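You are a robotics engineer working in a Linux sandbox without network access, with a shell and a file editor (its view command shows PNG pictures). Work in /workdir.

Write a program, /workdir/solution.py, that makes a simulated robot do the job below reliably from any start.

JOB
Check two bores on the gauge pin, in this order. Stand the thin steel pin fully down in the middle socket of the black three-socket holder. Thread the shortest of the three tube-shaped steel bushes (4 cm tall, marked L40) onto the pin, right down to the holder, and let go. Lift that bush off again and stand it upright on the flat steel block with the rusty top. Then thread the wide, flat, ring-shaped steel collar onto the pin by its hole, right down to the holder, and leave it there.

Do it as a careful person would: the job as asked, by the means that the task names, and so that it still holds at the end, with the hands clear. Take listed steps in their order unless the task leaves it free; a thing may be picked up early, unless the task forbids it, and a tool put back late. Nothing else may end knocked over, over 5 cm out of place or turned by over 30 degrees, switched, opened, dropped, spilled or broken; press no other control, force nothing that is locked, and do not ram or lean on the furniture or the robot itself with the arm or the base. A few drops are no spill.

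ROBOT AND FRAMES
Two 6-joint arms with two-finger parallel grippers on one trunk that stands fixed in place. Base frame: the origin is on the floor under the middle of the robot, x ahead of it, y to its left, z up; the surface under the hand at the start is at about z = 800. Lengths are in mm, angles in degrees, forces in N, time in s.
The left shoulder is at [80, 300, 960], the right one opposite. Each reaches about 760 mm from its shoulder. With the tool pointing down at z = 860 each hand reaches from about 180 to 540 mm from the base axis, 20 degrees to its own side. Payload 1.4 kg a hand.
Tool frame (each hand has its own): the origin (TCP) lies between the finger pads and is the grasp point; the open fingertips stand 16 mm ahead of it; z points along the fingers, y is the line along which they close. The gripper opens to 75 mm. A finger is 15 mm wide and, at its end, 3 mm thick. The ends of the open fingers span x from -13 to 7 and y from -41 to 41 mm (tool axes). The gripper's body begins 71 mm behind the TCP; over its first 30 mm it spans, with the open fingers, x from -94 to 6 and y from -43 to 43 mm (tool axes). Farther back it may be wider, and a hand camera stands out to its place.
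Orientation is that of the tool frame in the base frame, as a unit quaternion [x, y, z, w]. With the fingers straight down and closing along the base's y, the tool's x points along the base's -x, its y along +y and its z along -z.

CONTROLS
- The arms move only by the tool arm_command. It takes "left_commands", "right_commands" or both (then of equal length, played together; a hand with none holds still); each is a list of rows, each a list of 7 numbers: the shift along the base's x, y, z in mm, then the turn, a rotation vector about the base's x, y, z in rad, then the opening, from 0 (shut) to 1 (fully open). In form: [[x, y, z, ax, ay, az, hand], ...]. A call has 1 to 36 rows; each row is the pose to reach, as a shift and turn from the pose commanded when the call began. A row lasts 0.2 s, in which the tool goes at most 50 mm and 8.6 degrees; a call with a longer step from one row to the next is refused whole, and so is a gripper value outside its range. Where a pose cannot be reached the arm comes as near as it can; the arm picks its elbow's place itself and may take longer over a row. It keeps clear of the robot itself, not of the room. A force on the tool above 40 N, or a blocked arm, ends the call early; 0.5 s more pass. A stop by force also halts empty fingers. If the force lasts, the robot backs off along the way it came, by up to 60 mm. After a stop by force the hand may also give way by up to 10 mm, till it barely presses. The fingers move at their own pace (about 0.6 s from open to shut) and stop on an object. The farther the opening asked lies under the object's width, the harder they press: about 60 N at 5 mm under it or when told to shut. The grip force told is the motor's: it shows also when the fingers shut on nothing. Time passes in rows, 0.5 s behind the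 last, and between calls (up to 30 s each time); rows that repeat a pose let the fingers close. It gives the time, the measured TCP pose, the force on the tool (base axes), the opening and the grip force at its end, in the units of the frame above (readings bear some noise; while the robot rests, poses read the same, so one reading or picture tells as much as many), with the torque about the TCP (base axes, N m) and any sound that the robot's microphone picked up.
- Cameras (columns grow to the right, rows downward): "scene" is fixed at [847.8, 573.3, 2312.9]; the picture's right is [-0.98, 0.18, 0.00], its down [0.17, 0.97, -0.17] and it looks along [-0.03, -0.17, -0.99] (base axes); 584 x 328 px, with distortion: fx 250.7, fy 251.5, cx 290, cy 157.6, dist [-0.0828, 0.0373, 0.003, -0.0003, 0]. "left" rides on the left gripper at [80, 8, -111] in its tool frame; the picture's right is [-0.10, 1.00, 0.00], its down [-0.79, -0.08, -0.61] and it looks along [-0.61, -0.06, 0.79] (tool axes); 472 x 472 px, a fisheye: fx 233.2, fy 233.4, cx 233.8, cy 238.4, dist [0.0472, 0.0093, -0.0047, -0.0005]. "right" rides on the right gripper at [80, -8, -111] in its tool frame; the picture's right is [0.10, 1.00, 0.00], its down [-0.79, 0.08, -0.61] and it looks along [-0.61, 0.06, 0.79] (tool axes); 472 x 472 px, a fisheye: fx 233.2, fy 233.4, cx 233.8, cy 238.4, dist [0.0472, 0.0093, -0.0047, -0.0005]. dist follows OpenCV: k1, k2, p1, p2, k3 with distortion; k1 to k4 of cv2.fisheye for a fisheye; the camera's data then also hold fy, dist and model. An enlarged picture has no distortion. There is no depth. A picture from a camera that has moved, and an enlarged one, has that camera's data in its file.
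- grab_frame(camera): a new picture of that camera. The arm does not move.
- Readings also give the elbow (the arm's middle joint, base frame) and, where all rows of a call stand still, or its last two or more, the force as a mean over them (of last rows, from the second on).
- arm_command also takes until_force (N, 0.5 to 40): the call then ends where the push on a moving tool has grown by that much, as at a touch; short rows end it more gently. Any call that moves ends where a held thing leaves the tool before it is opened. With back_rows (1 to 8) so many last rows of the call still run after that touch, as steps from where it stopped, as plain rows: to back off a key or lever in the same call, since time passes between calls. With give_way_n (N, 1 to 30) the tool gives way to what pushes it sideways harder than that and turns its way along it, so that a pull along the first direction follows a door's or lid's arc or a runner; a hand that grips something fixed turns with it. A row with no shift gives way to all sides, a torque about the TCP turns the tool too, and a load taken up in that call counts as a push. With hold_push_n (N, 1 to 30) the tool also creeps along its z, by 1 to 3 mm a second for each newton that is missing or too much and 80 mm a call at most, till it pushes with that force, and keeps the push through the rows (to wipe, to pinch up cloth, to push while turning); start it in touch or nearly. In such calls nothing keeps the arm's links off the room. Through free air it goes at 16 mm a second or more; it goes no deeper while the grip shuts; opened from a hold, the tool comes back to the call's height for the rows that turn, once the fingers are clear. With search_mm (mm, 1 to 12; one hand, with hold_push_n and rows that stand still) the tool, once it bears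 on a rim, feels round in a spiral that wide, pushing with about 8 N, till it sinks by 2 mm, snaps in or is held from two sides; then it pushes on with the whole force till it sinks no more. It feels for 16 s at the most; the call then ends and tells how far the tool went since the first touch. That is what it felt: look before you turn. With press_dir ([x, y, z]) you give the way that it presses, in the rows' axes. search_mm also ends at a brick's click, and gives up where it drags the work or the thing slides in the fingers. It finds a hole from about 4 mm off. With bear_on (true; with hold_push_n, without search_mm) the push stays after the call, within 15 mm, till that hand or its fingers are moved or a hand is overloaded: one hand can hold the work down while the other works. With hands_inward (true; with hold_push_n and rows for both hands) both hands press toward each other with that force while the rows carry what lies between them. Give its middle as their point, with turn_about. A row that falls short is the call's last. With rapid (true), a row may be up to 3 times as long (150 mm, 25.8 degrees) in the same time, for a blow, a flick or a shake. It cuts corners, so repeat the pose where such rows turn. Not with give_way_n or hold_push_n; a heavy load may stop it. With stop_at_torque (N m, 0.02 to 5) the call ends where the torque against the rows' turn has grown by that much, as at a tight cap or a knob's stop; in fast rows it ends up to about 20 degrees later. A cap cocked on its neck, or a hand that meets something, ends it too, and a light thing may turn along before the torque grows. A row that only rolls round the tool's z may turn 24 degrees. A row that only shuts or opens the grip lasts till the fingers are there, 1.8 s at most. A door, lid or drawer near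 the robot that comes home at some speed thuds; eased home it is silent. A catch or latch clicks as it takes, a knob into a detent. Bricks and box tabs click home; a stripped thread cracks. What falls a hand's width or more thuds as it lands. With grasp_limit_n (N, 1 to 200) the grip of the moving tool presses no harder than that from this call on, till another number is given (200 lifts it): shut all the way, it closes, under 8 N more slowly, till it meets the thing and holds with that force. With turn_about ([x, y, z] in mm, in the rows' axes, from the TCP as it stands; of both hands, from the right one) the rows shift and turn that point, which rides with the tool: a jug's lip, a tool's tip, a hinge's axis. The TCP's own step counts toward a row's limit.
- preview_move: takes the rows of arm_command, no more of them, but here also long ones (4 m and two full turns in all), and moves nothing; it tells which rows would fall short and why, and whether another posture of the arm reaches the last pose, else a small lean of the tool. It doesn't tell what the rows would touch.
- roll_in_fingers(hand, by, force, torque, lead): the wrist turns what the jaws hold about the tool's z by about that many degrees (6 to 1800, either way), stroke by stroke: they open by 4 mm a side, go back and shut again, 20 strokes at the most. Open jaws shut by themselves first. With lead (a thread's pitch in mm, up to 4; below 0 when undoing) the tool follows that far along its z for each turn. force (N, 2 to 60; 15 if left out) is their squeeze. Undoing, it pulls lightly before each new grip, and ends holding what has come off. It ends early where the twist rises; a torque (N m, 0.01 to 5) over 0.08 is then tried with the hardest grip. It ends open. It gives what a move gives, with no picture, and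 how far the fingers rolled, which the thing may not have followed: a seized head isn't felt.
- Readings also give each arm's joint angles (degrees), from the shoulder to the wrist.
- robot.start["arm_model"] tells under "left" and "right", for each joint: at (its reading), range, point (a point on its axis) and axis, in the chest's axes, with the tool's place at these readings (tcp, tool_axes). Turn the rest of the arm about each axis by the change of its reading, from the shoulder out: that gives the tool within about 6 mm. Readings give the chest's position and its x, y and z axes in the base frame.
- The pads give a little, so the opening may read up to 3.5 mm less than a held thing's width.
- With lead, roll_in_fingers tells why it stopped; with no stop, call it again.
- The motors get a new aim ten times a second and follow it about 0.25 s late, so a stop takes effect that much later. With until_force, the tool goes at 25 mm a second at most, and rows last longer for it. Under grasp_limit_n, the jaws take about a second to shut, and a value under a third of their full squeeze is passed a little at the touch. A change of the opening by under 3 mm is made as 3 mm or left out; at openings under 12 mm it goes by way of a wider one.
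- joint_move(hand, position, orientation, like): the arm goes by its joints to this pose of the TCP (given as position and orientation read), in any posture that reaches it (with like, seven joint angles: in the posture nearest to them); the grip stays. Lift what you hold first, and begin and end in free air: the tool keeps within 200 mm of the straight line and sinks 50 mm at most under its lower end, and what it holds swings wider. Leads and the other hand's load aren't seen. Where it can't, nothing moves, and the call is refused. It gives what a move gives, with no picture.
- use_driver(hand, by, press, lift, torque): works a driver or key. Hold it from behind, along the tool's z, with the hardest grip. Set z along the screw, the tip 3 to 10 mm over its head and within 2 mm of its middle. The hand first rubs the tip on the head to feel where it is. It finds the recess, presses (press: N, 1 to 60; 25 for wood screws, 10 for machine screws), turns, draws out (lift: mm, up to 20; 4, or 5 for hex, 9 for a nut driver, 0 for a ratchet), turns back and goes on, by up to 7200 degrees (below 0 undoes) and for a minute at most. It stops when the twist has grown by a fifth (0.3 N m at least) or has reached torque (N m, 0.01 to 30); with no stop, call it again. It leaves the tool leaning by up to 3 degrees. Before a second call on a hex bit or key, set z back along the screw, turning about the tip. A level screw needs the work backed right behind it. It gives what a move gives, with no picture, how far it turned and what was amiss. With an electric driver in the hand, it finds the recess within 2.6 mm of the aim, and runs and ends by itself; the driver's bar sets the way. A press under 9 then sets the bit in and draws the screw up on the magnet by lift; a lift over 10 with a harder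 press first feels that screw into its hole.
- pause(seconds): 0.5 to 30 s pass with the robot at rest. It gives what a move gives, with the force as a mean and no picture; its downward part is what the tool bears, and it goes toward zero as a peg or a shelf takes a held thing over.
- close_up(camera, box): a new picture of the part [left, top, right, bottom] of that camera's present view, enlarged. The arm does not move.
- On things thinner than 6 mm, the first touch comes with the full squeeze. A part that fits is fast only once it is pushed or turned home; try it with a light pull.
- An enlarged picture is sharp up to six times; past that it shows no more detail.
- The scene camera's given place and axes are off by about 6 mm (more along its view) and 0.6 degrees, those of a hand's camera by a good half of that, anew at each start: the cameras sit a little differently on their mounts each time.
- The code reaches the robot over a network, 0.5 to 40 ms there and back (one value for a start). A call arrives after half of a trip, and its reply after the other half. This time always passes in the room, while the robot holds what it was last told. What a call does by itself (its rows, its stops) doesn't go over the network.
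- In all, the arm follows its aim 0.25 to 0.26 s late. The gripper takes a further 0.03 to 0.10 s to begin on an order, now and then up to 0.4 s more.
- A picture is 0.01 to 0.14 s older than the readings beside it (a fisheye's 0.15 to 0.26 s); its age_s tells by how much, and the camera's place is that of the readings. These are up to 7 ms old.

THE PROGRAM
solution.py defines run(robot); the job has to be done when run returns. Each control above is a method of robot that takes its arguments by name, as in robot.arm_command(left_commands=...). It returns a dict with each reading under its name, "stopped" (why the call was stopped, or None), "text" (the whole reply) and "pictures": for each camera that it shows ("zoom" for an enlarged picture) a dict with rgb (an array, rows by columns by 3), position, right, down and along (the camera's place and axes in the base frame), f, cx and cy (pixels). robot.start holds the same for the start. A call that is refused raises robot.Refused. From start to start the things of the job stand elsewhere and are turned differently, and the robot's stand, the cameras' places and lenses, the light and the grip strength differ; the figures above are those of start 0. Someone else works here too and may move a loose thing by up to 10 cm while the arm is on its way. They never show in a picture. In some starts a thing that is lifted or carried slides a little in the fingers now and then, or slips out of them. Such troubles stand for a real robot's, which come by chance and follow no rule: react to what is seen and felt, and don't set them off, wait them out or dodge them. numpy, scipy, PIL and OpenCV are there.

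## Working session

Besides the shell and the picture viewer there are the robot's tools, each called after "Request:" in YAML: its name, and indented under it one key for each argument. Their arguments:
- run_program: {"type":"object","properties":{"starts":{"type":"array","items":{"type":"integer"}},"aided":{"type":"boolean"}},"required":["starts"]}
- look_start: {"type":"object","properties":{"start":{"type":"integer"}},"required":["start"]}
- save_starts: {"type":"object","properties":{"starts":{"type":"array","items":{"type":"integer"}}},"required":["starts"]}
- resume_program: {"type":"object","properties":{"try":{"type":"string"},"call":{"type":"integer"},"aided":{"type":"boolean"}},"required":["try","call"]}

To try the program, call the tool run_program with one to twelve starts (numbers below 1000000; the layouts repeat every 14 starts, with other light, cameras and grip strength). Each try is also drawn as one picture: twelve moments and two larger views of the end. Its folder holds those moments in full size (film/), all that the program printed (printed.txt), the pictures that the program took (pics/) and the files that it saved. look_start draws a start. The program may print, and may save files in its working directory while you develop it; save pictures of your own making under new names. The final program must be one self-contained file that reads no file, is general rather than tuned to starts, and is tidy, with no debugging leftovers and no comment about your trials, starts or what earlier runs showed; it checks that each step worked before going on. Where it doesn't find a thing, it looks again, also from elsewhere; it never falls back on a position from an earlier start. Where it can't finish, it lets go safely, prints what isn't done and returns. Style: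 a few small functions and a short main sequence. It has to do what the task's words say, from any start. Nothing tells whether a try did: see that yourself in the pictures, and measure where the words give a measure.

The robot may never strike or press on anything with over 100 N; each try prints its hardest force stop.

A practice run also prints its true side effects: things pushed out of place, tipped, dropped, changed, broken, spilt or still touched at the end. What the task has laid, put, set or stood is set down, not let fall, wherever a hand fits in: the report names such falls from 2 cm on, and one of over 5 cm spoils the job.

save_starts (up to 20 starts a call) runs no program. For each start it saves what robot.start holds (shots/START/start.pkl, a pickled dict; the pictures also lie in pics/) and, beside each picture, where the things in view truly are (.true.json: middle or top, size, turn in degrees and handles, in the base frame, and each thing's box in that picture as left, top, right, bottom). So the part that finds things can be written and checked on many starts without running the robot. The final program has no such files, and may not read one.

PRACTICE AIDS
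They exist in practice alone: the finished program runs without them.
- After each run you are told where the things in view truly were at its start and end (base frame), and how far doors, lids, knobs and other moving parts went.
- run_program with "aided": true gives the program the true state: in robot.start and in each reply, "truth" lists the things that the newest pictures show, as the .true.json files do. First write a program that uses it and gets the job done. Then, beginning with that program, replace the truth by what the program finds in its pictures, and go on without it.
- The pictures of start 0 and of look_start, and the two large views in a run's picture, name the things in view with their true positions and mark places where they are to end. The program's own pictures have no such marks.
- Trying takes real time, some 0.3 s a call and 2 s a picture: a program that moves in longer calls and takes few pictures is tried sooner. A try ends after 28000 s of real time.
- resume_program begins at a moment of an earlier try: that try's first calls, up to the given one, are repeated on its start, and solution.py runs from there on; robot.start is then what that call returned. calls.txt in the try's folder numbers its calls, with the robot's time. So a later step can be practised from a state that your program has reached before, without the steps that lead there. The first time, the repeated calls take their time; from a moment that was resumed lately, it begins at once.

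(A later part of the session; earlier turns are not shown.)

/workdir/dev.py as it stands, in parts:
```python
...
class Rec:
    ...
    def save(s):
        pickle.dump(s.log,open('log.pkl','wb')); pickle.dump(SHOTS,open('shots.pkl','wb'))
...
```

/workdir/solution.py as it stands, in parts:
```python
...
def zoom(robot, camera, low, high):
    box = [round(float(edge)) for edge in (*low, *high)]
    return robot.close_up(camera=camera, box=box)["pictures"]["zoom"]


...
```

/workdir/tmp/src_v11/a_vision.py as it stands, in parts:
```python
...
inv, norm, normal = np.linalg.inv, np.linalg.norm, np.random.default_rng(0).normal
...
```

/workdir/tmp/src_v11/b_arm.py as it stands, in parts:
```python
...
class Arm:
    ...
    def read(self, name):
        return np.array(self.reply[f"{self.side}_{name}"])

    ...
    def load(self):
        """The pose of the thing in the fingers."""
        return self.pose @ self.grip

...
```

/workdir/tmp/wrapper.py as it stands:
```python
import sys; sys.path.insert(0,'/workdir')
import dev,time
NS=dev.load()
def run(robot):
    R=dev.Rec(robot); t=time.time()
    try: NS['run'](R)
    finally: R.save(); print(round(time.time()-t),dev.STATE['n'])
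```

```bash
cd /workdir; cat dev.py; cat tmp/t66.py; cp tmp/wrapper.py solution.py; python - <<'E'
from PIL import Image
import glob
fs=sorted(glob.glob('runs/054_start406/pics/*zoom.png'))
ims=[Image.open(f).convert('RGB').resize((420,420)) for f in [fs[0],fs[2],fs[-1]]]
W=Image.new('RGB',(1260,420))
for i,m in enumerate(ims): W.paste(m,(420*i,0))
W.save('tmp/a.png')
E
```

```text
"""development harness: loads src/*.py into one namespace with a note() logger"""
import sys,time,pickle,glob,numpy as np,cv2
np.set_printoptions(precision=2, suppress=True, linewidth=200)
NS={}; SHOTS=[]; STATE={'n':0,'clock':0}
def fmt(a): return '%.2f'%a if isinstance(a,(float,np.floating)) else str(a)
def note(*a,quiet=False,view=None,fits=(),diff=None,diffs=()):
    if quiet: return
    out=[fmt(x) for x in a]
    for w,s in list(diffs)+([diff] if diff else []):
        out.append('d%s r%s'%((s[:3,3]-w[:3,3]).round(1),np.degrees(NS['turn_between'](w,s)).round(1)))
    if view is not None:
        im=view.rgb.astype(np.uint8).copy()
        for sh,w in fits:
            for u,v in view.outline(sh,w)[1]:
                if abs(u)+abs(v)<1e4: cv2.circle(im,(int(u*8),int(v*8)),6,(0,255,0),-1,cv2.LINE_AA,3)
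        cv2.putText(im,'%d %s'%(STATE['n'],' '.join(out[:3]))[:40],(4,14),0,.5,(255,255,0)); cv2.imwrite('v%03d.jpg'%STATE['n'],im[:,:,::-1])
        if SHOTS and SHOTS[-1][0]==STATE['n'] and a[0]=='look': SHOTS.pop()
        SHOTS.append((STATE['n'],view.rgb.astype(np.uint8),view.camera,view.f,view.centre,[(sh.name,w) for sh,w in fits],[w for w,_ in list(diffs)+([diff] if diff else [])]))
    if a[0]!='view': print('[%d %.0fs]'%(STATE['n'],STATE['clock']),*out,file=open('notes.txt','a'))
def load(extra=''):
    src=''.join(open(f).read() for f in sorted(glob.glob('/workdir/src/[a-z]_*.py')))+extra
    NS.clear(); NS['note']=note; exec(compile(src,'job','exec'),NS); return NS
class Rec:
    def __init__(s,robot):
        s.r=robot; s.start=robot.start; s.log=[('start',{},robot.start)]; s.Refused=robot.Refused; STATE['n']=0; SHOTS.clear()
    def __getattr__(s,n):
        f=getattr(s.r,n)
        def g(**k):
            t=time.time(); r=f(**k); STATE[n]=STATE.get(n,0)+time.time()-t; STATE['n']+=1; STATE['clock']=r.get('clock',STATE['clock'])
            s.log.append((n,k,{a:b for a,b in r.items() if a!='pictures' or k.get('camera')=='scene'})); return r
        return g
    def save(s):
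        pickle.dump(s.log,open('log.pkl','wb')); pickle.dump(SHOTS,open('shots.pkl','wb'))
def shots(run): return {s[0]:s for s in pickle.load(open(glob.glob(f'/workdir/runs/{run}*/shots.pkl')[0],'rb'))}
def toview(s): return NS['View']({'rgb':s[1],'f':s[3],'cx':s[4][0],'cy':s[4][1]},s[2])
def shape(name): return next(v for v in [*NS.values(),*NS['BUSHES']] if getattr(v,'name',None)==name)
def crop(v,fits,centre,half,k):
    u,w=v.project(np.array(centre)).astype(int); P=np.pad(v.rgb.astype(np.uint8),((half*2,)*2,(half*2,)*2,(0,0)))
    im=cv2.resize(P[w+half:w+3*half,u+half:u+3*half],None,fx=k,fy=k,interpolation=cv2.INTER_CUBIC)
    for sh,O in fits:
        for a,b in (v.outline(sh,O)[1]-[u-half,w-half]+.5)*k-.5: cv2.circle(im,(int(a*8),int(b*8)),8,(0,255,0),-1,cv2.LINE_AA,3)
    return im
import pickle,glob,numpy as np,re,os,sys
from scipy.spatial.transform import Rotation as R
np.set_printoptions(precision=0,suppress=True)
d=glob.glob('/workdir/runs/'+sys.argv[1])[0]; lo,hi=int(sys.argv[2]),int(sys.argv[3])
notes={}
for l in open(d+'/notes.txt'):
    m=re.match(r'\[(\d+) \d+s\] (\S+)',l)
    if m: notes.setdefault(int(m[1]),[]).append(m[2])
log=pickle.load(open(d+'/log.pkl','rb')); aim={s:np.array(log[0][2][s+'_position']) for s in ('left','right')}
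rot={s:R.from_quat(log[0][2][s+'_orientation']) for s in aim}
for i,(name,a,r) in enumerate(log):
    for s in aim:
        if name=='arm_command' and s+'_commands' in a:
            aim[s]=aim[s]+a[s+'_commands'][-1][:3]; rot[s]=R.from_rotvec(a[s+'_commands'][-1][3:6])*rot[s]
            if r['stopped']: aim[s]=np.array(r[s+'_position']); rot[s]=R.from_quat(r[s+'_orientation'])
            sl=aim[s]-r[s+'_position']; tw=np.degrees((rot[s]*R.from_quat(r[s+'_orientation']).inv()).as_rotvec())
            if lo<=i<=hi: print(i,s[0],np.array(r[s+'_position']),'cmd',np.array(a[s+'_commands'][-1][:3]),'sl',sl,tw,'F',np.array(r[s+'_force']),*notes.get(i,[])[-1:],*notes.get(i+1,[])[-1:])
```

View /workdir/tmp/a.png

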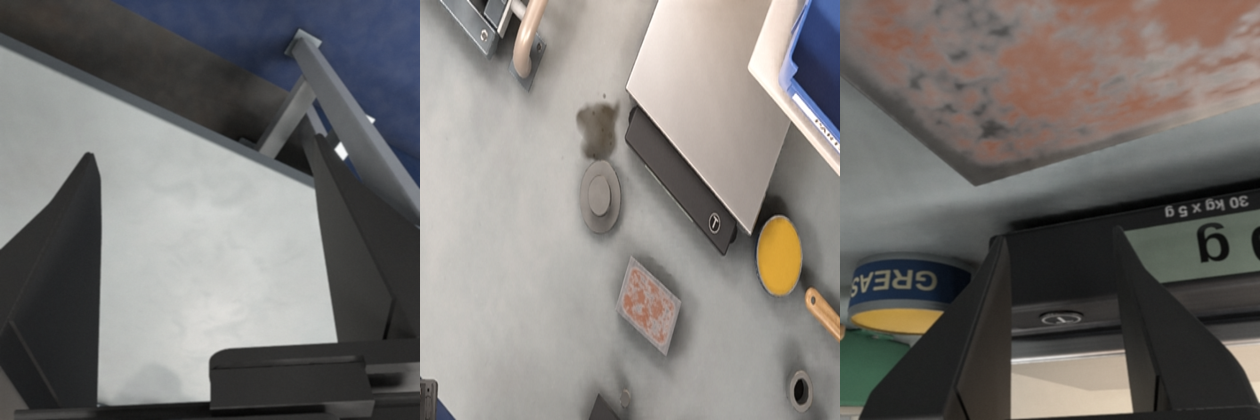

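Request:
run_program:
  starts: [406]

```text
start 406: the program ran to its end; ended at 95 s after 74 calls; force stops 20, the hardest at 40 N; side effects: none; picture: runs/055_start406/film.png
truly, at the start (base frame, mm): gauge pin middle [478.0, 142.0, 830.0], turned 94.0 degrees; middle pin socket top [430.0, 118.0, 806.0], turned -90.0 degrees; steel bush middle [485.0, 2.0, 820.0], turned -141.0 degrees; front middle pallet nest top [1473.0, 865.0, 820.0], turned -90.0 degrees; flat steel block middle [573.0, 157.0, 817.0], turned 96.0 degrees; steel collar middle [339.0, -143.0, 811.0], turned 75.0 degrees; pin holder middle [430.0, 118.0, 815.0], turned -90.0 degrees; field meter on key middle [599.0, -355.0, 841.0], slid to -0.0 (shut 0.0, open 2.0); flanged stub middle [615.0, 288.0, 822.0], turned -90.0 degrees; steel bush middle [615.0, -187.0, 830.0], turned -84.0 degrees; field meter middle [650.0, -317.0, 821.0], turned -90.0 degrees; steel bush middle [650.0, -107.0, 825.0], turned -92.0 degrees; wire brush middle [740.0, -202.0, 820.0], turned -88.0 degrees; tare key middle [703.0, 106.0, 850.0], slid to -0.0 (shut 0.0, open 2.0); demagnetiser switch middle [789.0, -344.0, 836.0], turned to -22.0 degrees (shut -22.0, open 22.0); height gauge middle [590.0, -670.0, 1047.0], turned -90.0 degrees
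truly, at the end (base frame, mm): gauge pin middle [478.0, 142.0, 830.0], turned 94.0 degrees; middle pin socket top [430.0, 118.0, 806.0], turned -90.0 degrees; steel bush middle [485.0, 2.0, 820.0], turned -141.0 degrees; front middle pallet nest top [1473.0, 865.0, 820.0], turned -90.0 degrees; flat steel block middle [573.0, 157.0, 817.0], turned 96.0 degrees; steel collar middle [339.0, -143.0, 811.0], turned 75.0 degrees; pin holder middle [430.0, 118.0, 815.0], turned -90.0 degrees; flanged stub middle [615.0, 288.0, 822.0], turned -90.0 degrees; tare key middle [703.0, 106.0, 850.0], slid to -0.0 (shut 0.0, open 2.0); grease tin middle [740.0, -7.0, 817.0], turned -90.0 degrees; steel bush middle [650.0, -107.0, 825.0], turned -92.0 degrees; parts scale middle [833.0, 178.0, 834.0], turned -90.0 degrees; steel bush middle [615.0, -187.0, 830.0], turned -84.0 degrees; field meter on key middle [599.0, -355.0, 841.0], slid to -0.0 (shut 0.0, open 2.0); gauge zero button middle [531.0, -652.0, 1093.0], slid to -0.0 (shut 0.0, open 4.0); wire brush middle [740.0, -202.0, 820.0], turned -88.0 degrees
truly, parts that move: field meter on key slides from 0 (shut) to 2 (open) mm: -0 at the start, -0 to -0 on the way, -0 at the end; tare key slides from 0 (shut) to 2 (open) mm: -0 at the start, -0 to -0 on the way, -0 at the end; demagnetiser switch turns from -22 (shut) to 22 (open) degrees: -22 at the start, -22 to -22 on the way, -22 at the end; gauge probe slides from 0 (shut) to 105 (open) mm: 0 at the start, 0 to 0 on the way, 0 at the end; gauge zero button slides from 0 (shut) to 4 (open) mm: -0 at the start, -0 to -0 on the way, -0 at the end
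measured one
Trouble: the left arm was stopped: stopped in row 3 (left hand): the force on the tool passed its limit at 40 N (the readings are from after the stop); the commanded pose is now the measured one
Trouble: the left arm was stopped: stopped in row 3 (left hand): the force on the tool passed its limit at 40 N (the readings are from after the stop); the commanded pose is now the measured one
Trouble: the left arm was stopped: stopped in row 3 (left hand): the force on the tool passed its limit at 40 N (the readings are from after the stop); the commanded pose is now the measured one
Trouble: the left arm was stopped: stopped in row 3 (left hand): the force on the tool passed its limit at 40 N (the readings are from after the stop); the commanded pose is now the measured one
Trouble: the left arm was stopped: stopped in row 3 (left hand): the force on the tool passed its limit at 40 N (the readings are from after the stop); the commanded pose is now the measured one
Trouble: the left arm was stopped: stopped in row 2 (left hand): the force on the tool passed its limit at 40 N (the readings are from after the stop); the commanded pose is now the measured one
Trouble: the left arm was stopped: stopped in row 3 (left hand): the force on the tool passed its limit at 40 N (the readings are from after the stop); the commanded pose is now the measured one
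Trouble: the left arm was stopped: stopped in row 4 (left hand): the force on the tool passed its limit at 40 N (the readings are from after the stop); the commanded pose is now the measured one
Trouble: the left arm was stopped: stopped in row 3 (left hand): the force on the tool passed its limit at 40 N (the readings are from after the stop); the commanded pose is now the measured one
Trouble: the left arm was stopped: stopped in row 3 (left hand): the force on the tool passed its limit at 40 N (the readings are from after the stop); the commanded pose is now the measured one
Trouble: the left arm was stopped: stopped in row 2 (left hand): the force on the tool passed its limit at 40 N (the readings are from after the stop); the commanded pose is now the measured one
Trouble: the left arm was stopped: stopped in row 3 (left hand): the force on the tool passed its limit at 40 N (the readings are from after the stop); the commanded pose is now the measured one
Not done: stand the pin in the middle socket; thread the L40 bush onto the pin; stand that bush on the block; thread the collar onto the pin
84 74
```

```bash
cd /workdir; cut -c1-330 runs/055_start406/notes.txt | head -20; python - <<'E'
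import pickle,numpy as np
np.set_printoptions(precision=0,suppress=True,linewidth=200)
log=pickle.load(open('runs/055_start406/log.pkl','rb'))
for i,(n,a,r) in enumerate(log):
    if 'left_position' in r and (n!='pause' or i<35):
        c=a.get('left_commands')
        print(i,n,len(c) if c else '',np.array(c[-1][:3]) if c else '',np.array(r['left_position']),'F',np.array(r['left_force']),np.array(r['left_joint angles']),np.array(r['left_elbow']),(r.get('stopped') or '')[:18], 'OOR' if 'out of reach' in r.get('text','') else '')
E
ls runs/055_start406
```

```text
[16 12s] survey {'block': [556.0, 152.0], 'holder': [413.0, 112.0], 'collar': [320.0, -151.0], 'bush L40': [464.0, -5.0], "stub's flange": [596.0, 284.0], 'pin': [688.0, 101.0]} [[596.0, 284.0], [596.0, -201.0], [633.0, -113.0]] []
[16 12s] plan pin left 45.60 pitch 45.00 [413. 112. 806.] False
[22 38s] spot pin 0.31 d[27.8 13.6 16.6] r[ 1.6  0.7 -3.7]
[22 38s] TROUBLE the pin is not where it seemed to be
[24 41s] TROUBLE the left arm was stopped: stopped in row 4 (left hand): the force on the tool passed its limit at 40 N (the readings are from after the stop); the commanded pose is now the measured one
[27 44s] TROUBLE the left arm was stopped: stopped in row 3 (left hand): the force on the tool passed its limit at 40 N (the readings are from after the stop); the commanded pose is now the measured one
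[30 48s] TROUBLE the left arm was stopped: stopped in row 4 (left hand): the force on the tool passed its limit at 40 N (the readings are from after the stop); the commanded pose is now the measured one
[33 52s] TROUBLE the left arm was stopped: stopped in row 4 (left hand): the force on the tool passed its limit at 40 N (the readings are from after the stop); the commanded pose is now the measured one
[36 55s] TROUBLE the left arm was stopped: stopped in row 3 (left hand): the force on the tool passed its limit at 40 N (the readings are from after the stop); the commanded pose is now the measured one
[39 58s] TROUBLE the left arm was stopped: stopped in row 3 (left hand): the force on the tool passed its limit at 40 N (the readings are from after the stop); the commanded pose is now the measured one
[42 61s] TROUBLE the left arm was stopped: stopped in row 3 (left hand): the force on the tool passed its limit at 40 N (the readings are from after the stop); the commanded pose is now the measured one
[45 64s] TROUBLE the left arm was stopped: stopped in row 3 (left hand): the force on the tool passed its limit at 40 N (the readings are from after the stop); the commanded pose is now the measured one
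[48 68s] TROUBLE the left arm was stopped: stopped in row 3 (left hand): the force on the tool passed its limit at 40 N (the readings are from after the stop); the commanded pose is now the measured one
[51 71s] TROUBLE the left arm was stopped: stopped in row 3 (left hand): the force on the tool passed its limit at 40 N (the readings are from after the stop); the commanded pose is now the measured one
[53 73s] TROUBLE the left arm was stopped: stopped in row 3 (left hand): the force on the tool passed its limit at 40 N (the readings are from after the stop); the commanded pose is now the measured one
[55 75s] TROUBLE the left arm was stopped: stopped in row 3 (left hand): the force on the tool passed its limit at 40 N (the readings are from after the stop); the commanded pose is now the measured one
[57 77s] TROUBLE the left arm was stopped: stopped in row 2 (left hand): the force on the tool passed its limit at 40 N (the readings are from after the stop); the commanded pose is now the measured one
[59 79s] TROUBLE the left arm was stopped: stopped in row 3 (left hand): the force on the tool passed its limit at 40 N (the readings are from after the stop); the commanded pose is now the measured one
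[62 83s] TROUBLE the left arm was stopped: stopped in row 4 (left hand): the force on the tool passed its limit at 40 N (the readings are from after the stop); the commanded pose is now the measured one
[65 86s] TROUBLE the left arm was stopped: stopped in row 3 (left hand): the force on the tool passed its limit at 40 N (the readings are from after the stop); the commanded pose is now the measured one
0 start   [399. 301. 886.] F [ 0. -1.  0.] [-0. 27.  0. 93. 60. 90. -0.] [ 198.  301. 1196.]  
1 arm_command 9 [-169.   99.   74.] [230. 404. 956.] F [ 2. -1. -1.] [-31.  -6.   0. 116.  70.  90.  -1.] [  53.  296. 1222.]  
2 pause   [230. 404. 956.] F [2. 0. 1.] [-31.  -6.   0. 116.  70.  90.  -1.] [  53.  296. 1222.]  
4 arm_command   [230. 404. 956.] F [3. 1. 0.] [-31.  -6.   0. 116.  70.  90.  -1.] [  53.  296. 1222.]  
5 pause   [230. 404. 956.] F [3. 0. 2.] [-31.  -6.   0. 116.  70.  90.  -1.] [  53.  296. 1222.]  
7 arm_command 3 [ 0. -4.  4.] [227. 399. 958.] F [-2.  1. -1.] [-30.  -6.   0. 116.  71.  90.  -1.] [  52.  295. 1222.]  
8 pause   [227. 399. 959.] F [-1.  1. -2.] [-30.  -6.   0. 116.  71.  90.  -1.] [  52.  295. 1222.]  
9 arm_command   [227. 399. 959.] F [-0.  1. -2.] [-30.  -6.   0. 116.  71.  90.  -1.] [  52.  295. 1222.]  
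10 pause   [227. 399. 959.] F [-2.  1. -2.] [-30.  -6.   0. 116.  71.  90.  -1.] [  52.  295. 1222.]  
17 arm_command 21 [ 460. -298.  -48.] [683. 106. 930.] F [-5.  1. -0.] [17. 69.  0. 18. 46. 91.  2.] [ 315.  221. 1054.]  OOR
18 pause   [677. 108. 919.] F [-9.  2. -1.] [17. 69.  0. 19. 47. 91.  2.] [ 315.  220. 1054.]  
19 pause   [661. 113. 874.] F [ 9. -2. -0.] [17. 70.  0. 25. 48. 91.  2.] [ 316.  220. 1051.] stopped (left hand 
20 pause   [660. 114. 868.] F [10. -3.  1.] [17. 70.  0. 25. 48. 91.  2.] [ 316.  220. 1049.]  
21 pause   [660. 114. 868.] F [ 9. -3.  0.] [17. 70.  0. 25. 48. 91.  2.] [ 316.  220. 1049.]  
23 pause   [660. 114. 868.] F [ 8. -3.  0.] [17. 70.  0. 25. 48. 91.  2.] [ 316.  220. 1049.]  
24 arm_command 6 [ 0.  0. 44.] [648. 118. 868.] F [10. -4. -1.] [17. 70.  0. 25. 51. 91.  2.] [ 315.  220. 1052.] stopped in row 4 ( OOR
25 pause   [646. 118. 862.] F [12. -3. -1.] [17. 70.  0. 25. 51. 91.  2.] [ 316.  220. 1050.]  
26 pause   [646. 118. 862.] F [12. -4. -1.] [17. 70.  0. 25. 51. 91.  2.] [ 316.  220. 1050.]  
27 arm_command 6 [ 0.  0. 50.] [632. 123. 849.] F [-11.   3.  -6.] [17. 70.  0. 27. 53. 90.  2.] [ 316.  221. 1051.] stopped in row 3 ( OOR
28 pause   [635. 121. 855.] F [14. -4.  0.] [17. 69.  0. 29. 52. 91.  2.] [ 314.  221. 1056.]  
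29 pause   [635. 121. 855.] F [12. -4. -1.] [17. 69.  0. 29. 52. 91.  2.] [ 314.  221. 1056.]  
30 arm_command 7 [ 0.  0. 57.] [629. 123. 872.] F [-11.   3.  -6.] [17. 68.  0. 27. 55. 90.  2.] [ 312.  222. 1061.] stopped in row 4 ( OOR
31 pause   [627. 124. 862.] F [12. -3. -0.] [17. 69.  0. 26. 56. 90.  2.] [ 315.  221. 1054.]  
32 pause   [627. 124. 862.] F [11. -3. -0.] [17. 69.  0. 26. 56. 90.  2.] [ 315.  221. 1054.]  
33 arm_command 7 [ 0.  0. 51.] [613. 129. 867.] F [ 6. -1. -1.] [17. 68.  0. 25. 61. 90.  2.] [ 314.  222. 1058.] stopped in row 4 ( OOR
34 pause   [615. 128. 866.] F [11. -3. -0.] [17. 69.  0. 25. 60. 90.  2.] [ 314.  222. 1056.]  
36 arm_command 6 [ 0.  0. 46.] [604. 131. 868.] F [12. -5.  0.] [17. 67.  0. 26. 62. 90.  2.] [ 312.  222. 1061.] stopped in row 3 ( OOR
39 arm_command 6 [ 0.  0. 45.] [591. 135. 860.] F [ 6. -2. -0.] [17. 68.  0. 26. 66. 90.  2.] [ 313.  221. 1058.] stopped in row 3 ( OOR
42 arm_command 6 [ 0.  0. 50.] [584. 138. 865.] F [11. -3.  1.] [17. 68.  0. 24. 69. 90.  2.] [ 313.  222. 1058.] stopped in row 3 ( OOR
45 arm_command 7 [ 0.  0. 50.] [565. 144. 857.] F [ 8. -2. -2.] [17. 68.  0. 27. 72. 90.  2.] [ 313.  222. 1060.] stopped in row 3 ( OOR
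48 arm_command 7 [ 0.  0. 52.] [562. 146. 862.] F [11. -3.  1.] [17. 67.  0. 27. 72. 90.  2.] [ 311.  223. 1064.] stopped in row 3 ( OOR
51 arm_command 7 [ 0.  0. 52.] [559. 145. 860.] F [-9.  3. -2.] [17. 68.  0. 25. 74. 90.  2.] [ 313.  222. 1059.] stopped in row 3 ( OOR
53 arm_command 7 [ 0.  0. 53.] [558. 146. 859.] F [ 4. -2.  2.] [17. 68.  0. 26. 74. 90.  2.] [ 313.  222. 1059.] stopped in row 3 ( OOR
55 arm_command 7 [ 0.  0. 53.] [560. 146. 860.] F [-3.  1. -2.] [17. 68.  0. 25. 74. 90.  2.] [ 313.  222. 1058.] stopped in row 3 ( OOR
57 arm_command 7 [ 0.  0. 53.] [559. 146. 859.] F [ 3. -1.  1.] [17. 68.  0. 25. 74. 90.  2.] [ 313.  222. 1058.] stopped in row 2 ( OOR
59 arm_command 7 [ 0.  0. 53.] [562. 146. 860.] F [ 8. -2.  0.] [17. 68.  0. 25. 74. 90.  2.] [ 313.  222. 1058.] stopped in row 3 ( OOR
62 arm_command 7 [ 0.  0. 53.] [560. 147. 858.] F [ 6. -2. -1.] [17. 68.  0. 25. 74. 90.  2.] [ 314.  222. 1057.] stopped in row 4 ( OOR
65 arm_command 7 [ 0.  0. 52.] [559. 146. 859.] F [-12.   4.  -3.] [17. 68.  0. 25. 74. 91.  2.] [ 313.  222. 1058.] stopped in row 3 ( OOR
68 arm_command 7 [ 0.  0. 53.] [563. 145. 866.] F [ 4. -0.  0.] [17. 67.  0. 26. 73. 91.  2.] [ 311.  222. 1063.] stopped in row 3 ( OOR
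71 arm_command 7 [ 0.  0. 52.] [558. 146. 858.] F [11. -3.  0.] [17. 68.  0. 27. 74. 91.  2.] [ 312.  222. 1061.] stopped in row 2 ( OOR
74 arm_command 7 [ 0.  0. 52.] [560. 147. 861.] F [-2.  0. -1.] [17. 68.  0. 25. 74. 91.  2.] [ 313.  222. 1059.] stopped in row 3 ( OOR
calls.txt
film
film.png
log.pkl
notes.txt
pics
printed.txt
shots.pkl
solution.py
v016.jpg
v022.jpg
```

```bash
cd /workdir; python - <<'E'
import pickle,numpy as np,glob,re
np.set_printoptions(precision=0,suppress=True,linewidth=200)
log=pickle.load(open('runs/055_start406/log.pkl','rb'))
print(log[0][2]['arm_model']['left']['range'])
print(log[24][2]['text'][:900])
for d in sorted(glob.glob('runs/04[5-9]*')+glob.glob('runs/05[0-3]*')):
    try: log=pickle.load(open(d+'/log.pkl','rb'))
    except Exception: continue
    el=[(r[s+'_joint angles'][3],i,s) for i,(n,a,r) in enumerate(log) for s in('left','right') if s+'_joint angles' in r]
    fm=max((np.linalg.norm(r[s+'_force']),i) for i,(n,a,r) in enumerate(log) for s in('left','right') if s+'_force' in r)
    costs=re.findall(r'plan (\S+).*? (?:left|right) ([\d.]+)',open(d+'/notes.txt').read())
    oor=sum('out of reach' in r.get('text','') for n,a,r in log)
    print(d[5:],int(d.split('start')[1])%14,min(el),'F%.0f'%fm[0],'oor',oor,' '.join(c[0][0]+'%.0f'%float(c[1]) for c in costs))
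E
```

```text
[[-148.0, 173.0], [-88.0, 118.0], [0.0, 0.0], [2.0, 175.0], [-88.0, 88.0], [2.0, 178.0], [-118.0, 118.0]]
clock: 41.1
left_position: [647.5, 117.6, 867.5]
left_orientation: [0.129, 0.947, -0.043, 0.29]
left_force: [10.2, -3.9, -0.7]
left_torque: [0.05, 0.12, 0.01]
left_gripper_width: 41.0
left_finger_force: 0.2
left_joint angles: [17.3, 69.6, 0.0, 25.3, 51.0, 90.6, 1.6]
left_elbow: [315.1, 219.9, 1052.0]
left hand out of reach, approached as far as the arm can: row 3 (row 3: the arm is stretched; short by 10.0 mm and 0.0 degrees)
right_position: [229.7, -400.3, 960.1]
right_orientation: [0.26, 0.966, 0.0, -0.002]
right_force: [0.8, 0.1, 0.3]
right_torque: [0.0, 0.02, -0.01]
right_gripper_width: 75.0
right_finger_force: 0.1
right_joint angles: [-30.4, -6.4, 0.0, 115.1, 71.4, 90.1, -0.3]
right_elbow: [51.9, -295.0, 1222.0]
left joints allow a turn about the tool's z of: [120.0, -120.0]
chest position: [0.0, 0.1, 960.0]
chest axes: [[1.0, 0.0, 0.0], [0.0, 1.0, 0.0], [0.0, 0.0, 1.0]]
stops so fa
045_start115 3 (30.9, 94, 'right') F8 oor 0 c10 c8
047_start204 8 (40.6, 243, 'left') F17 oor 0 p3 b4 b5 c4
048_start204 8 (63.6, 26, 'left') F10 oor 0 p3
049_start201 5 (64.6, 28, 'left') F7 oor 0 p2
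049_start204 8 (63.8, 24, 'left') F8 oor 0 p3
049_start206 10 (61.1, 59, 'left') F17 oor 0 p2 p2
050_start206 10 (49.2, 84, 'left') F12 oor 0 b3 b11 b10 b1 b2 b4 c2
051_start300 6 (48.5, 33, 'left') F12 oor 0 p3 b4 b4 c4
051_start301 7 (58.6, 160, 'right') F11 oor 0 p3 b4 b4 c4 c3
051_start302 8 (35.7, 192, 'right') F14 oor 0 p3 p13 p2 b4 b9 b4 c5
051_start303 9 (54.2, 158, 'left') F17 oor 0 p4 b3 b4 c3
051_start304 10 (52.7, 100, 'right') F11 oor 0 p2 b3 b4 c2
051_start305 11 (45.3, 132, 'right') F13 oor 0 p2 b2 b4 c3
051_start306 12 (55.5, 196, 'right') F12 oor 0 p2 b3 b4 c4
051_start307 13 (54.7, 172, 'right') F10 oor 0 p2 b3 b5 c3 c3
051_start308 0 (46.3, 116, 'left') F12 oor 0 p3 b3 b4 c4
051_start309 1 (54.0, 111, 'right') F11 oor 0 p3 b3 b4 c3
051_start310 2 (56.8, 157, 'left') F9 oor 0 p2 b3 b4 c2
051_start311 3 (18.0, 99, 'right') F15 oor 1 p3 b8 b4 c6
052_start312 4 (47.8, 317, 'right') F13 oor 0 p2 b2 b4 b9 b11 b11 b4 c3
052_start313 5 (62.2, 90, 'right') F9 oor 0 p2 b3 b3 c3
052_start314 6 (49.4, 110, 'right') F12 oor 0 p3 b4 b4 c4
052_start315 7 (52.7, 304, 'right') F13 oor 0 p3 p3 b4 b4 c4
052_start316 8 (24.5, 35, 'left') F12 oor 0 p3 b4 b4 c5
052_start317 9 (54.6, 160, 'left') F10 oor 0 p3 b3 b4 c3
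052_start318 10 (62.5, 169, 'left') F14 oor 0 p2 p12 p2 b3 b4 c2
052_start319 11 (44.2, 112, 'right') F15 oor 0 p2 b2 b4 c3
052_start320 12 (56.4, 233, 'right') F11 oor 0 p2 b3 b4 c4 c3
052_start321 13 (51.5, 164, 'right') F10 oor 0 p2 b3 b5 c3
052_start322 0 (59.9, 269, 'left') F12 oor 0 p3 b3 b2 b2 b2 b4 c4
052_start323 1 (51.0, 33, 'left') F13 oor 0 p3 b3 b4 b4 c3
053_start315 7 (61.9, 30, 'left') F7 oor 0 p3
053_start317 9 (71.7, 31, 'left') F9 oor 0 p3
053_start99 1 (54.0, 60, 'left') F10 oor 0 p4 p3
```

```bash
cd /workdir; cat src/a_vision.py
```

```text
"""Check two bores on the gauge pin.

Things are found by fitting their outlines to camera pictures. The arms are
soft and misread their pose, so every grasp and every placing is steered by
the hand's own camera, relative to the thing itself.
Poses are 4x4 matrices, lengths mm; a thing's origin is the middle of its foot.
"""
from itertools import cycle, product

import cv2
import numpy as np
from scipy.spatial.transform import Rotation

TABLE = 800.0
SAFE = TABLE + 95  # clears all that stands on the table
FOUND = 0.4  # share of an outline that must lie on edges
UP = np.array([0.0, 0.0, 1.0])
SPOTS = np.array([[x, y, TABLE] for x in range(280, 730, 15) for y in range(-405, 410, 15)])
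inv, norm, normal = np.linalg.inv, np.linalg.norm, np.random.default_rng(0).normal


class Trouble(Exception):
    """A step did not go as planned."""


# ---------------------------------------------------------------- geometry

def turn(vector):
    return Rotation.from_rotvec(vector).as_matrix()


def turn_between(start, end):
    return Rotation.from_matrix(end[:3, :3] @ start[:3, :3].T).as_rotvec()


def pose(position, rotation=np.eye(3)):
    result = np.eye(4)
    result[:3, :3], result[:3, 3] = rotation, position
    return result


def moved(start, shift, vector=(0, 0, 0)):
    return pose(start[:3, 3] + shift, turn(vector) @ start[:3, :3])


def swung(start, point, vector):
    """A pose turned about a point."""
    return pose(point + turn(vector) @ (start[:3, 3] - point), turn(vector) @ start[:3, :3])


def carry(frame, points):
    return np.asarray(points) @ frame[:3, :3].T + frame[:3, 3]


def upright(x, y, yaw=0.0, z=TABLE):
    return pose([x, y, z], turn(UP * yaw))


def lying(tube, x, y, yaw):
    """The pose of a tube on its side, x up, with its middle over a point of the table."""
    toppled = pose([-tube.height / 2, 0, 0], np.diag([1, -1, 1])[::-1])
    return upright(x, y, yaw, TABLE + tube.radius) @ toppled


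def reverse(tube, frame):
    """The pose in which a tube fills the same place with its ends swapped."""
    return frame @ pose(UP * tube.height, turn([np.pi, 0, 0]))


def lies(frame):
    return abs(frame[2, 2]) < 0.3


def leans(frame):
    return 0.3 <= frame[2, 2] < 0.85


def stands(frame):
    return frame[2, 2] >= 0.85


def righted(frame, axis=UP):
    """A pose turned the shortest way till its z is along an axis."""
    return moved(frame, 0, Rotation.align_vectors([axis], [frame[:3, 2]])[0].as_rotvec())


def middle(shape, where):
    return carry(where, UP * shape.height / 2)


def yaw_of(frame, axis=0):
    return np.arctan2(frame[1, axis], frame[0, axis])


def settled(shape, frame):
    """The nearest pose in which a thing rests on the table."""
    if lies(frame):
        return lying(shape, *middle(shape, frame)[:2], yaw_of(frame, 2))
    if leans(frame):
        return moved(frame, UP * (TABLE + shape.radius * norm(frame[:2, 2]) - frame[2, 3]))
    return upright(*frame[:2, 3], yaw_of(frame))


def apart(a, b):
    return norm(a[:2, 3] - b[:2, 3])


# ------------------------------------------------------------------ shapes
# edges(eye) lists the outline seen from eye: a point and a direction per mm.
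# tone is the colour of the top's patches against the table's, with its tolerance
# (logarithms of brightness, red over green, green over blue).

DARK = ((-1.0, 0.02, 0.0), (0.6, 0.08, 0.1))
RUSTY = ((-0.2, 0.2, 0.06), (0.6, 0.14, 0.1))
STEEL = ((-0.6, 0.03, 0.02), (1.5, 0.1, 0.1))
BRIGHT = ((-0.1, 0.0, 0.0), (0.7, 0.08, 0.1))


def arc(radius, z, first=0.0, last=2 * np.pi, x=0.0):
    count = int((last - first) * radius) + 1
    angle = first + (last - first) * (np.arange(count) + 0.5) / count
    c, s, o = np.cos(angle), np.sin(angle), np.zeros(count)
    return np.c_[x + radius * c, radius * s, o + z, -s, c, o]


def line(start, end):
    span = np.subtract(end, start)
    count = int(norm(span)) + 1
    return np.c_[start + np.outer((np.arange(count) + 0.5) / count, span),
                 np.tile(span / norm(span), (count, 1))]


class Tube:
    """A chamfered cylinder, solid if its bore is 0."""
    grain, yaws, chamfer = 1.5, [0.0], 0.8

    def __init__(self, name, tone, radius, bore, height):
        self.name, self.tone = name, tone
        self.radius, self.bore, self.height = radius, bore, height
        self.patches = [(0, 0, height)]

    def edges(self, eye):
        r, h, c = self.radius, self.height, self.chamfer
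        half = np.arccos(min(1, r / norm(eye[:2])))
        sides = np.arctan2(eye[1], eye[0]) + np.array([-half, half])
        parts = [arc(r, z, *sides) for z in (c, h - c)]
        parts += [line([x, y, 1], [x, y, h - 1])
                  for x, y in zip(r * np.cos(sides), r * np.sin(sides))]
        if not 0 < eye[2] < h:
            parts += [arc(rim, h * (eye[2] > 0)) for rim in (r - c, self.bore) if rim]
        return np.vstack(parts)

    def side(self, eye):
        """A grid of points, 1 mm apart, on the side that faces eye."""
        facing = np.arctan2(eye[1], eye[0])
        return np.array([arc(self.radius, z, facing - 1, facing + 1)[:, :3]
                         for z in range(3, self.height - 2)])

    def distance(self, points):
        return np.maximum(norm(points[..., :2], axis=-1) - self.radius,
                          abs(points[..., 2] - self.height / 2) - self.height / 2)


class Box:
    """A cuboid with round holes (x, radius) in its top."""
    grain, yaws, bevel = 2.0, np.radians(np.arange(0, 180, 6)), 0.3

    def __init__(self, name, tone, length, width, height, holes=()):
        self.name, self.tone, self.height, self.holes = name, tone, height, holes
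        self.half = np.array([length, width]) / 2
        self.radius = norm(self.half)
        self.patches = [(length / 3, 0, height), (-length / 3, 0, height)]

    def edges(self, eye):
        (a, b), h = self.half - self.bevel, self.height - self.bevel
        corners = [(a, b), (-a, b), (-a, -b), (a, -b), (a, b)]
        facing = [eye[1] > b, eye[0] < -a, eye[1] < -b, eye[0] > a]
        parts = [arc(radius, self.height, x=x) for x, radius in self.holes]
        for i, (p, q) in enumerate(zip(corners, corners[1:])):
            parts.append(line([*p, h], [*q, h]))
            if facing[i]:
                parts.append(line([*p, 0], [*q, 0]))
            if facing[i] or facing[i - 1]:
                parts.append(line([*p, 0], [*p, h]))
        return np.vstack(parts)

    def distance(self, points):
        return np.maximum((abs(points[..., :2]) - self.half).max(-1),
                          points[..., 2] - self.height)


class Fingers:
    """The open fingers' outline as the hand's camera sees it, in tool axes."""
    grain, height = 0.7, 0
    knots = np.array([[6.5, 49.4, -23], [6.5, 44.45, -9.3], [6.5, 40.1, 16],
                      [6.5, 37.5, 16], [-6.5, 37.5, 16], [-30.4, 37.5, -17]])

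    def edges(self, eye):
        return np.vstack([line(p, q)
                          for knots in (self.knots, self.knots * [1, -1, 1])
                          for p, q in zip(knots, knots[1:])])


HOLDER = Box("holder", DARK, 130, 44, 30, [(-40, 8.12), (0, 8.62), (40, 9.12)])
BLOCK = Box("block", RUSTY, 100, 60, 35)
PIN = Tube("pin", BRIGHT, 8.44, 0, 60)
COLLAR = Tube("collar", STEEL, 30, 18.8, 22)
BUSHES = [Tube(f"bush L{height}", STEEL, 20, 13.3, height) for height in (40, 50, 60)]
BUSH, LONG_BUSH = BUSHES[0], BUSHES[-1]
STUB = Tube("stub's flange", STEEL, 37, 0, 12)
GRIP_HEIGHT = {PIN: 52, BUSH: 28, COLLAR: 21}


# ------------------------------------------------------------------ vision

def camera_pose(picture):
    axes = np.array([picture["right"], picture["down"], picture["along"]]).T
    return pose(picture["position"], Rotation.from_matrix(axes).as_matrix())


class View:
    """An undistorted picture, with the pose of the camera that took it."""

    def __init__(self, picture, camera):
        self.camera, self.eye, self.f = camera, camera[:3, 3], picture["f"]
        self.centre = np.array([picture["cx"], picture["cy"]])
        self.rgb = picture["rgb"].astype(np.float32)
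        self.smooth = cv2.GaussianBlur(self.rgb, (0, 0), 0.7)
        steps = norm(np.diff(cv2.blur(self.smooth, (1, 7)), axis=1), axis=2)
        self.noise = 1.5 * np.median(steps) + 0.3

    def project(self, points):
        local = carry(inv(self.camera), points)
        return self.centre + self.f * local[..., :2] / np.maximum(local[..., 2:], 1)

    def zoom_at(self, where):
        """Pixels per mm at a pose."""
        return self.f / max(carry(inv(self.camera), where[:3, 3])[2], 50)

    def outline(self, shape, where):
        """The outline's points, their pixels, and its normals in the picture."""
        edges = shape.edges(carry(inv(where), self.eye))
        points = carry(where, edges[:, :3])
        pixels = self.project(points)
        along = self.project(points + 0.1 * edges[:, 3:] @ where[:3, :3].T) - pixels
        length = norm(along, axis=1) + 1e-9
        spaced = np.diff(np.cumsum(length) // (0.1 * shape.grain * self.zoom_at(where)), prepend=-1) > 0
        return points[spaced], pixels[spaced], (along[:, ::-1] * [1, -1] / length[:, None])[spaced]

    def crossings(self, pixels, normals, reach):
        """Offsets and strengths (0 to 1) of the sharp edges along each normal."""
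        steps = np.arange(-reach - 4, reach + 4.1, 0.5)
        across = pixels[:, None] + steps[:, None] * normals[:, None]
        along = normals[:, None, ::-1] * [-1, 1]
        colour = np.mean([cv2.remap(self.smooth, np.float32(across + k * along), None,
                                    cv2.INTER_LINEAR, borderMode=cv2.BORDER_REPLICATE)
                          for k in range(-3, 4)], axis=0)
        fine = norm(colour[:, 10:-6] - colour[:, 6:-10], axis=2) / 2
        wide = norm(colour[:, 16:] - colour[:, :-16], axis=2) / 8
        a, b, c = fine[:, :-2], fine[:, 1:-1], fine[:, 2:]
        offsets = steps[9:-9] + np.clip((a - c) / np.minimum(a - 2 * b + c, -1e-6), -1, 1) / 4
        inside = ((pixels > 3) & (pixels < np.subtract(self.rgb.shape[1::-1], 4))).all(1)
        sharp = np.maximum(b - wide[:, 1:-1], 0) * (b >= a) * (b > c) * inside[:, None]
        return offsets, sharp ** 2 / (sharp ** 2 + self.noise ** 2)

    def fit(self, shape, guess, slack):
        """Pull a pose onto the edges; slack is its doubt (mm, degrees).

        Returns the share of the outline that lies on edges, and the pose.
        """
        prior = np.diag(np.repeat([slack[0], np.radians(slack[1])], 3) ** -2.0)
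        where = guess
        for width in (1, 0.7, 0.5, 0.35, 0.25, 0.2):
            width = max(0.7, width * self.zoom_at(guess))
            points, pixels, normals = self.outline(shape, where)
            offsets, strength = self.crossings(pixels, normals, np.ceil(3 * width + 1))
            motions = [*np.eye(3), *(np.cross(e, points - where[:3, 3]) for e in np.eye(3))]
            slopes = np.array([((self.project(points + 1e-4 * m) - pixels) * normals).sum(1)
                               for m in motions]).T / 1e-4
            gone = np.r_[where[:3, 3] - guess[:3, 3], turn_between(guess, where)]
            step = np.zeros(6)
            for _ in range(6):
                match = strength * np.exp(-0.5 * ((offsets - (slopes @ step)[:, None]) / width) ** 2)
                weight = match ** 2 / ((match ** 2).sum(1, keepdims=True) + 0.1) / (2 * width) ** 2
                step = np.linalg.solve(slopes.T * weight.sum(1) @ slopes + prior,
                                       slopes.T @ (weight * offsets).sum(1) - prior @ gone)
            where = moved(where, step[:3], step[3:])
        return match.max(1).mean(), where

    def directions(self, scale):
        """A scaled-down map of sharp edges, as cosine and sine of twice their angle."""
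        small = cv2.resize(self.rgb, None, fx=scale, fy=scale, interpolation=cv2.INTER_AREA)
        (gx, gy), wide = ([cv2.Sobel(cv2.GaussianBlur(small, (0, 0), blur), -1, *axis) / 8
                           for axis in ((1, 0), (0, 1))] for blur in (0.8, 2.5))
        power = (gx * gx + gy * gy).sum(2) + 1e-6
        sharp = np.maximum(np.sqrt(power) - norm(np.dstack(wide), axis=2), 0) ** 2
        weight = sharp / (sharp + np.median(power) + 0.1) / power
        return np.dstack([(gx * gx - gy * gy).sum(2) * weight, 2 * (gx * gy).sum(2) * weight])

    def seek(self, shape, guesses, reach):
        """Slide each guess across the picture by up to reach mm; best matches first."""
        scale = min(1, 1 / shape.grain / np.median([self.zoom_at(g) for g in guesses]))
        field, border = self.directions(scale), 400
        size = field.shape[1::-1]
        field = np.pad(field, ((border, border), (border, border), (0, 0)))
        matches = []
        for guess in guesses:
            _, pixels, normals = self.outline(shape, guess)
            cells = np.round((pixels + 0.5) * scale - 0.5).astype(int)
            room = int(reach * self.zoom_at(guess) * scale) + 1
            low, high = cells.min(0), cells.max(0) + 1
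            if min(low) - room < -border or max(high - size) + room > border:
                continue
            stencil = np.zeros((*(high - low)[::-1], 2), np.float32)
            a, b = normals.T
            np.add.at(stencil, tuple((cells - low).T[::-1]), np.c_[a * a - b * b, 2 * a * b])
            (u0, v0), (u1, v1) = low + border - room, high + border + room
            scores = cv2.matchTemplate(field[v0:v1, u0:u1], stencil, cv2.TM_CCORR)
            _, score, _, spot = cv2.minMaxLoc(scores)
            shift = self.camera[:3, :2] @ np.subtract(spot, room) / scale / self.zoom_at(guess)
            ray = guess[:3, 3] - self.eye
            matches.append((score / len(cells), swung(guess, self.eye, np.cross(ray, shift) / (ray @ ray))))
        return [where for _, where in sorted(matches, key=lambda m: -m[0])]

    def scatter(self, shape, poses, count, alike):
        """The first so many poses, with only a few at any one spot of the picture."""
        kept, spots = [], np.zeros((0, 2))
        for where in poses:
            spot = self.project([middle(shape, where)])
            if len(kept) < count and sum(norm(spots - spot, axis=1) < 12 * self.zoom_at(where)) < alike:
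                kept, spots = kept + [where], np.r_[spots, spot]
        return kept

    def find(self, shape, guess, slack, reach, tries=40):
        """The best fit within reach mm of a guess, tried at many distances and tilts.

        Two further rounds go on from the best places so far.
        """
        ray = (guess[:3, 3] - self.eye) / norm(guess[:3, 3] - self.eye)
        fits, shifts, spread = [self.fit(shape, guess, slack)], [0], np.radians(slack[1])
        for draws in normal(size=(3, tries, 4)):
            guesses = [moved(guess, shift + ray * draw[0] * slack[0], draw[1:] * spread)
                       for shift, draw in zip(cycle(shifts), draws)]
            starts = self.scatter(shape, self.seek(shape, guesses, reach), tries // 20, 2 + tries // 40)
            fits += [self.fit(shape, start, slack) for start in starts]
            fits.sort(key=lambda fit: (0.1 * norm((fit[1] - guess)[:3, 2]) / spread) ** 2 - fit[0])
            shifts, reach = [middle(shape, at) - middle(shape, guess) for _, at in fits[:3]], min(reach, 10)
        return fits[0]

    def sample(self, image, points):
        """An image's values at a grid of points, not a number outside of it."""
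        return cv2.remap(image, np.float32(self.project(points)), None,
                         cv2.INTER_LINEAR, borderValue=(np.nan,) * 3)

    def ink(self, tube, where):
        """How much print there is on the lower and on the upper half of a tube's side.

        Print has thin dark strokes across the tube, while reflections run along it.
        """
        side = self.sample(self.smooth, carry(where, tube.side(carry(inv(where), self.eye))))
        grey = cv2.blur(np.log(np.nan_to_num(side).mean(2) + 1), (2, 1))
        strokes = cv2.morphologyEx(grey, cv2.MORPH_BLACKHAT, np.ones((6, 1)))
        return [np.sqrt(np.mean(half ** 2)) + 0.003 for half in (strokes[3:16], strokes[-16:-3])]

    def suits(self, shape, patches):
        """How well (0 to 1) the colour at each point would suit a thing's top."""
        size = int(25 * self.zoom_at(pose(SPOTS.mean(0))))
        soft = np.log(cv2.blur(self.rgb, (size, size)) + 1)
        table, tops = (self.sample(soft, [points])[0] for points in (SPOTS, patches))
        red, green, blue = (tops - np.nanmedian(table, axis=0)).T
        misfit = (np.c_[green, red - green, green - blue] - shape.tone[0]) / shape.tone[1]
        return np.nan_to_num(np.exp(-0.5 * (misfit ** 4).sum(1)))

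    def hunt(self, shape, guesses, slack):
        """Fits of a thing resting on the table, from guesses up to 35 mm off."""
        for guess in self.scatter(shape, self.seek(shape, guesses, 35), 30, 2) if guesses else []:
            ray, drop = guess[:3, 3] - self.eye, (settled(shape, guess) - guess)[2, 3]
            yield self.fit(shape, settled(shape, moved(guess, ray * drop / ray[2])), slack)

    def scan(self, shape, slack):
        """Places on the table where a thing of this shape may stand, with their scores."""
        cells = coarse(SPOTS[self.suits(shape, SPOTS + UP * shape.height) > 0.5])
        guesses = [upright(x, y, yaw) for x, y in cells for yaw in shape.yaws]
        return [(quality * self.suits(shape, carry(where, shape.patches)).mean(), where)
                for quality, where in self.hunt(shape, guesses, slack)]

    def shading_runs_along(self, tube, where):
        colour = self.sample(self.smooth, carry(where, tube.side(carry(inv(where), self.eye))))
        along, across = (np.mean(np.diff(colour, axis=axis) ** 2) for axis in (0, 1))
        return across > 3.5 * along

    def scan_fallen(self, tube, slack, before):
        """Places where a tube has come to lie, or the bush to lean, since an earlier view; with scores."""
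        change = norm(self.smooth - before.smooth, axis=2)
        change = np.float32(change > 4 * np.median(change) + 2)
        cells = coarse(SPOTS[self.sample(cv2.blur(change, (15, 15)), [SPOTS + UP * tube.radius])[0] > 0.4])
        finds = []
        for yaws in np.radians(np.arange(0, 180, 7.5)).reshape(4, -1):
            guesses = [lying(tube, x, y, yaw) for x, y in cells for yaw in yaws]
            finds += [(quality + 0.2, where) for quality, where in self.hunt(tube, guesses, slack)
                      if quality > FOUND and self.shading_runs_along(tube, where)]
        if tube is BUSH:
            guesses = [settled(tube, upright(x, y, yaw) @ pose(0, turn([0, tilt, 0]))) for x, y in cells
                       for yaw in np.radians(np.arange(0, 360, 15)) for tilt in np.radians([48, 60])]
            finds += [(quality, where) for quality, where in self.hunt(tube, guesses, (slack[0], 5))
                      if quality > 0.57 and leans(where)]
        note("fallen", [(round(q, 2), middle(tube, w)[:2].round().tolist(), round(w[2, 2], 1)) for q, w in finds], quiet=not finds)
        return [(score, where) for score, where in finds
                if self.sample(change, carry(where, tube.side(carry(inv(where), self.eye)))).mean() > 0.5]


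def coarse(spots):
    return np.unique(np.round(spots[:, :2] / 50) * 50, axis=0)


def scene_view(robot):
    """The whole work area from the fixed camera, stitched from enlarged pictures."""
    whole = robot.start["pictures"]["scene"]
    camera, frame = camera_pose(whole), np.array(whole["rgb"].shape[1::-1])
    pixels = View(whole, camera).project(np.vstack([SPOTS, SPOTS + 70 * UP]))
    size = frame * np.clip(whole["f"] / 1500, 1 / 6, 1)
    low = np.clip(pixels.min(0) - 3, 0, frame - size)
    high = np.clip(pixels.max(0) + 3 - size, low, frame - size)
    columns, rows = map(np.linspace, low, high, np.ceil((high - low) / (size - 4)).astype(int) + 1)
    tiles = [zoom(robot, "scene", (u, v), (u, v) + size) for u in columns for v in rows]
    f = tiles[0]["f"]
    shifts = [-np.array([tile["cx"], tile["cy"]]) * f / tile["f"] for tile in tiles]
    corner = np.min(shifts, axis=0)
    rgb = np.zeros((*(np.ptp(shifts, axis=0) + frame).astype(int)[::-1], 3), np.uint8)
    for tile, shift in zip(tiles, shifts):
        cv2.warpAffine(tile["rgb"], np.c_[np.eye(2) * f / tile["f"], shift - corner],
                       rgb.shape[1::-1], rgb, borderMode=cv2.BORDER_TRANSPARENT)
    return View({"rgb": rgb, "f": f, "cx": -corner[0], "cy": -corner[1]}, camera)


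def zoom(robot, camera, low, high):
    box = [round(float(edge)) for edge in (*low, *high)]
    return robot.close_up(camera=camera, box=box)["pictures"]["zoom"]
```

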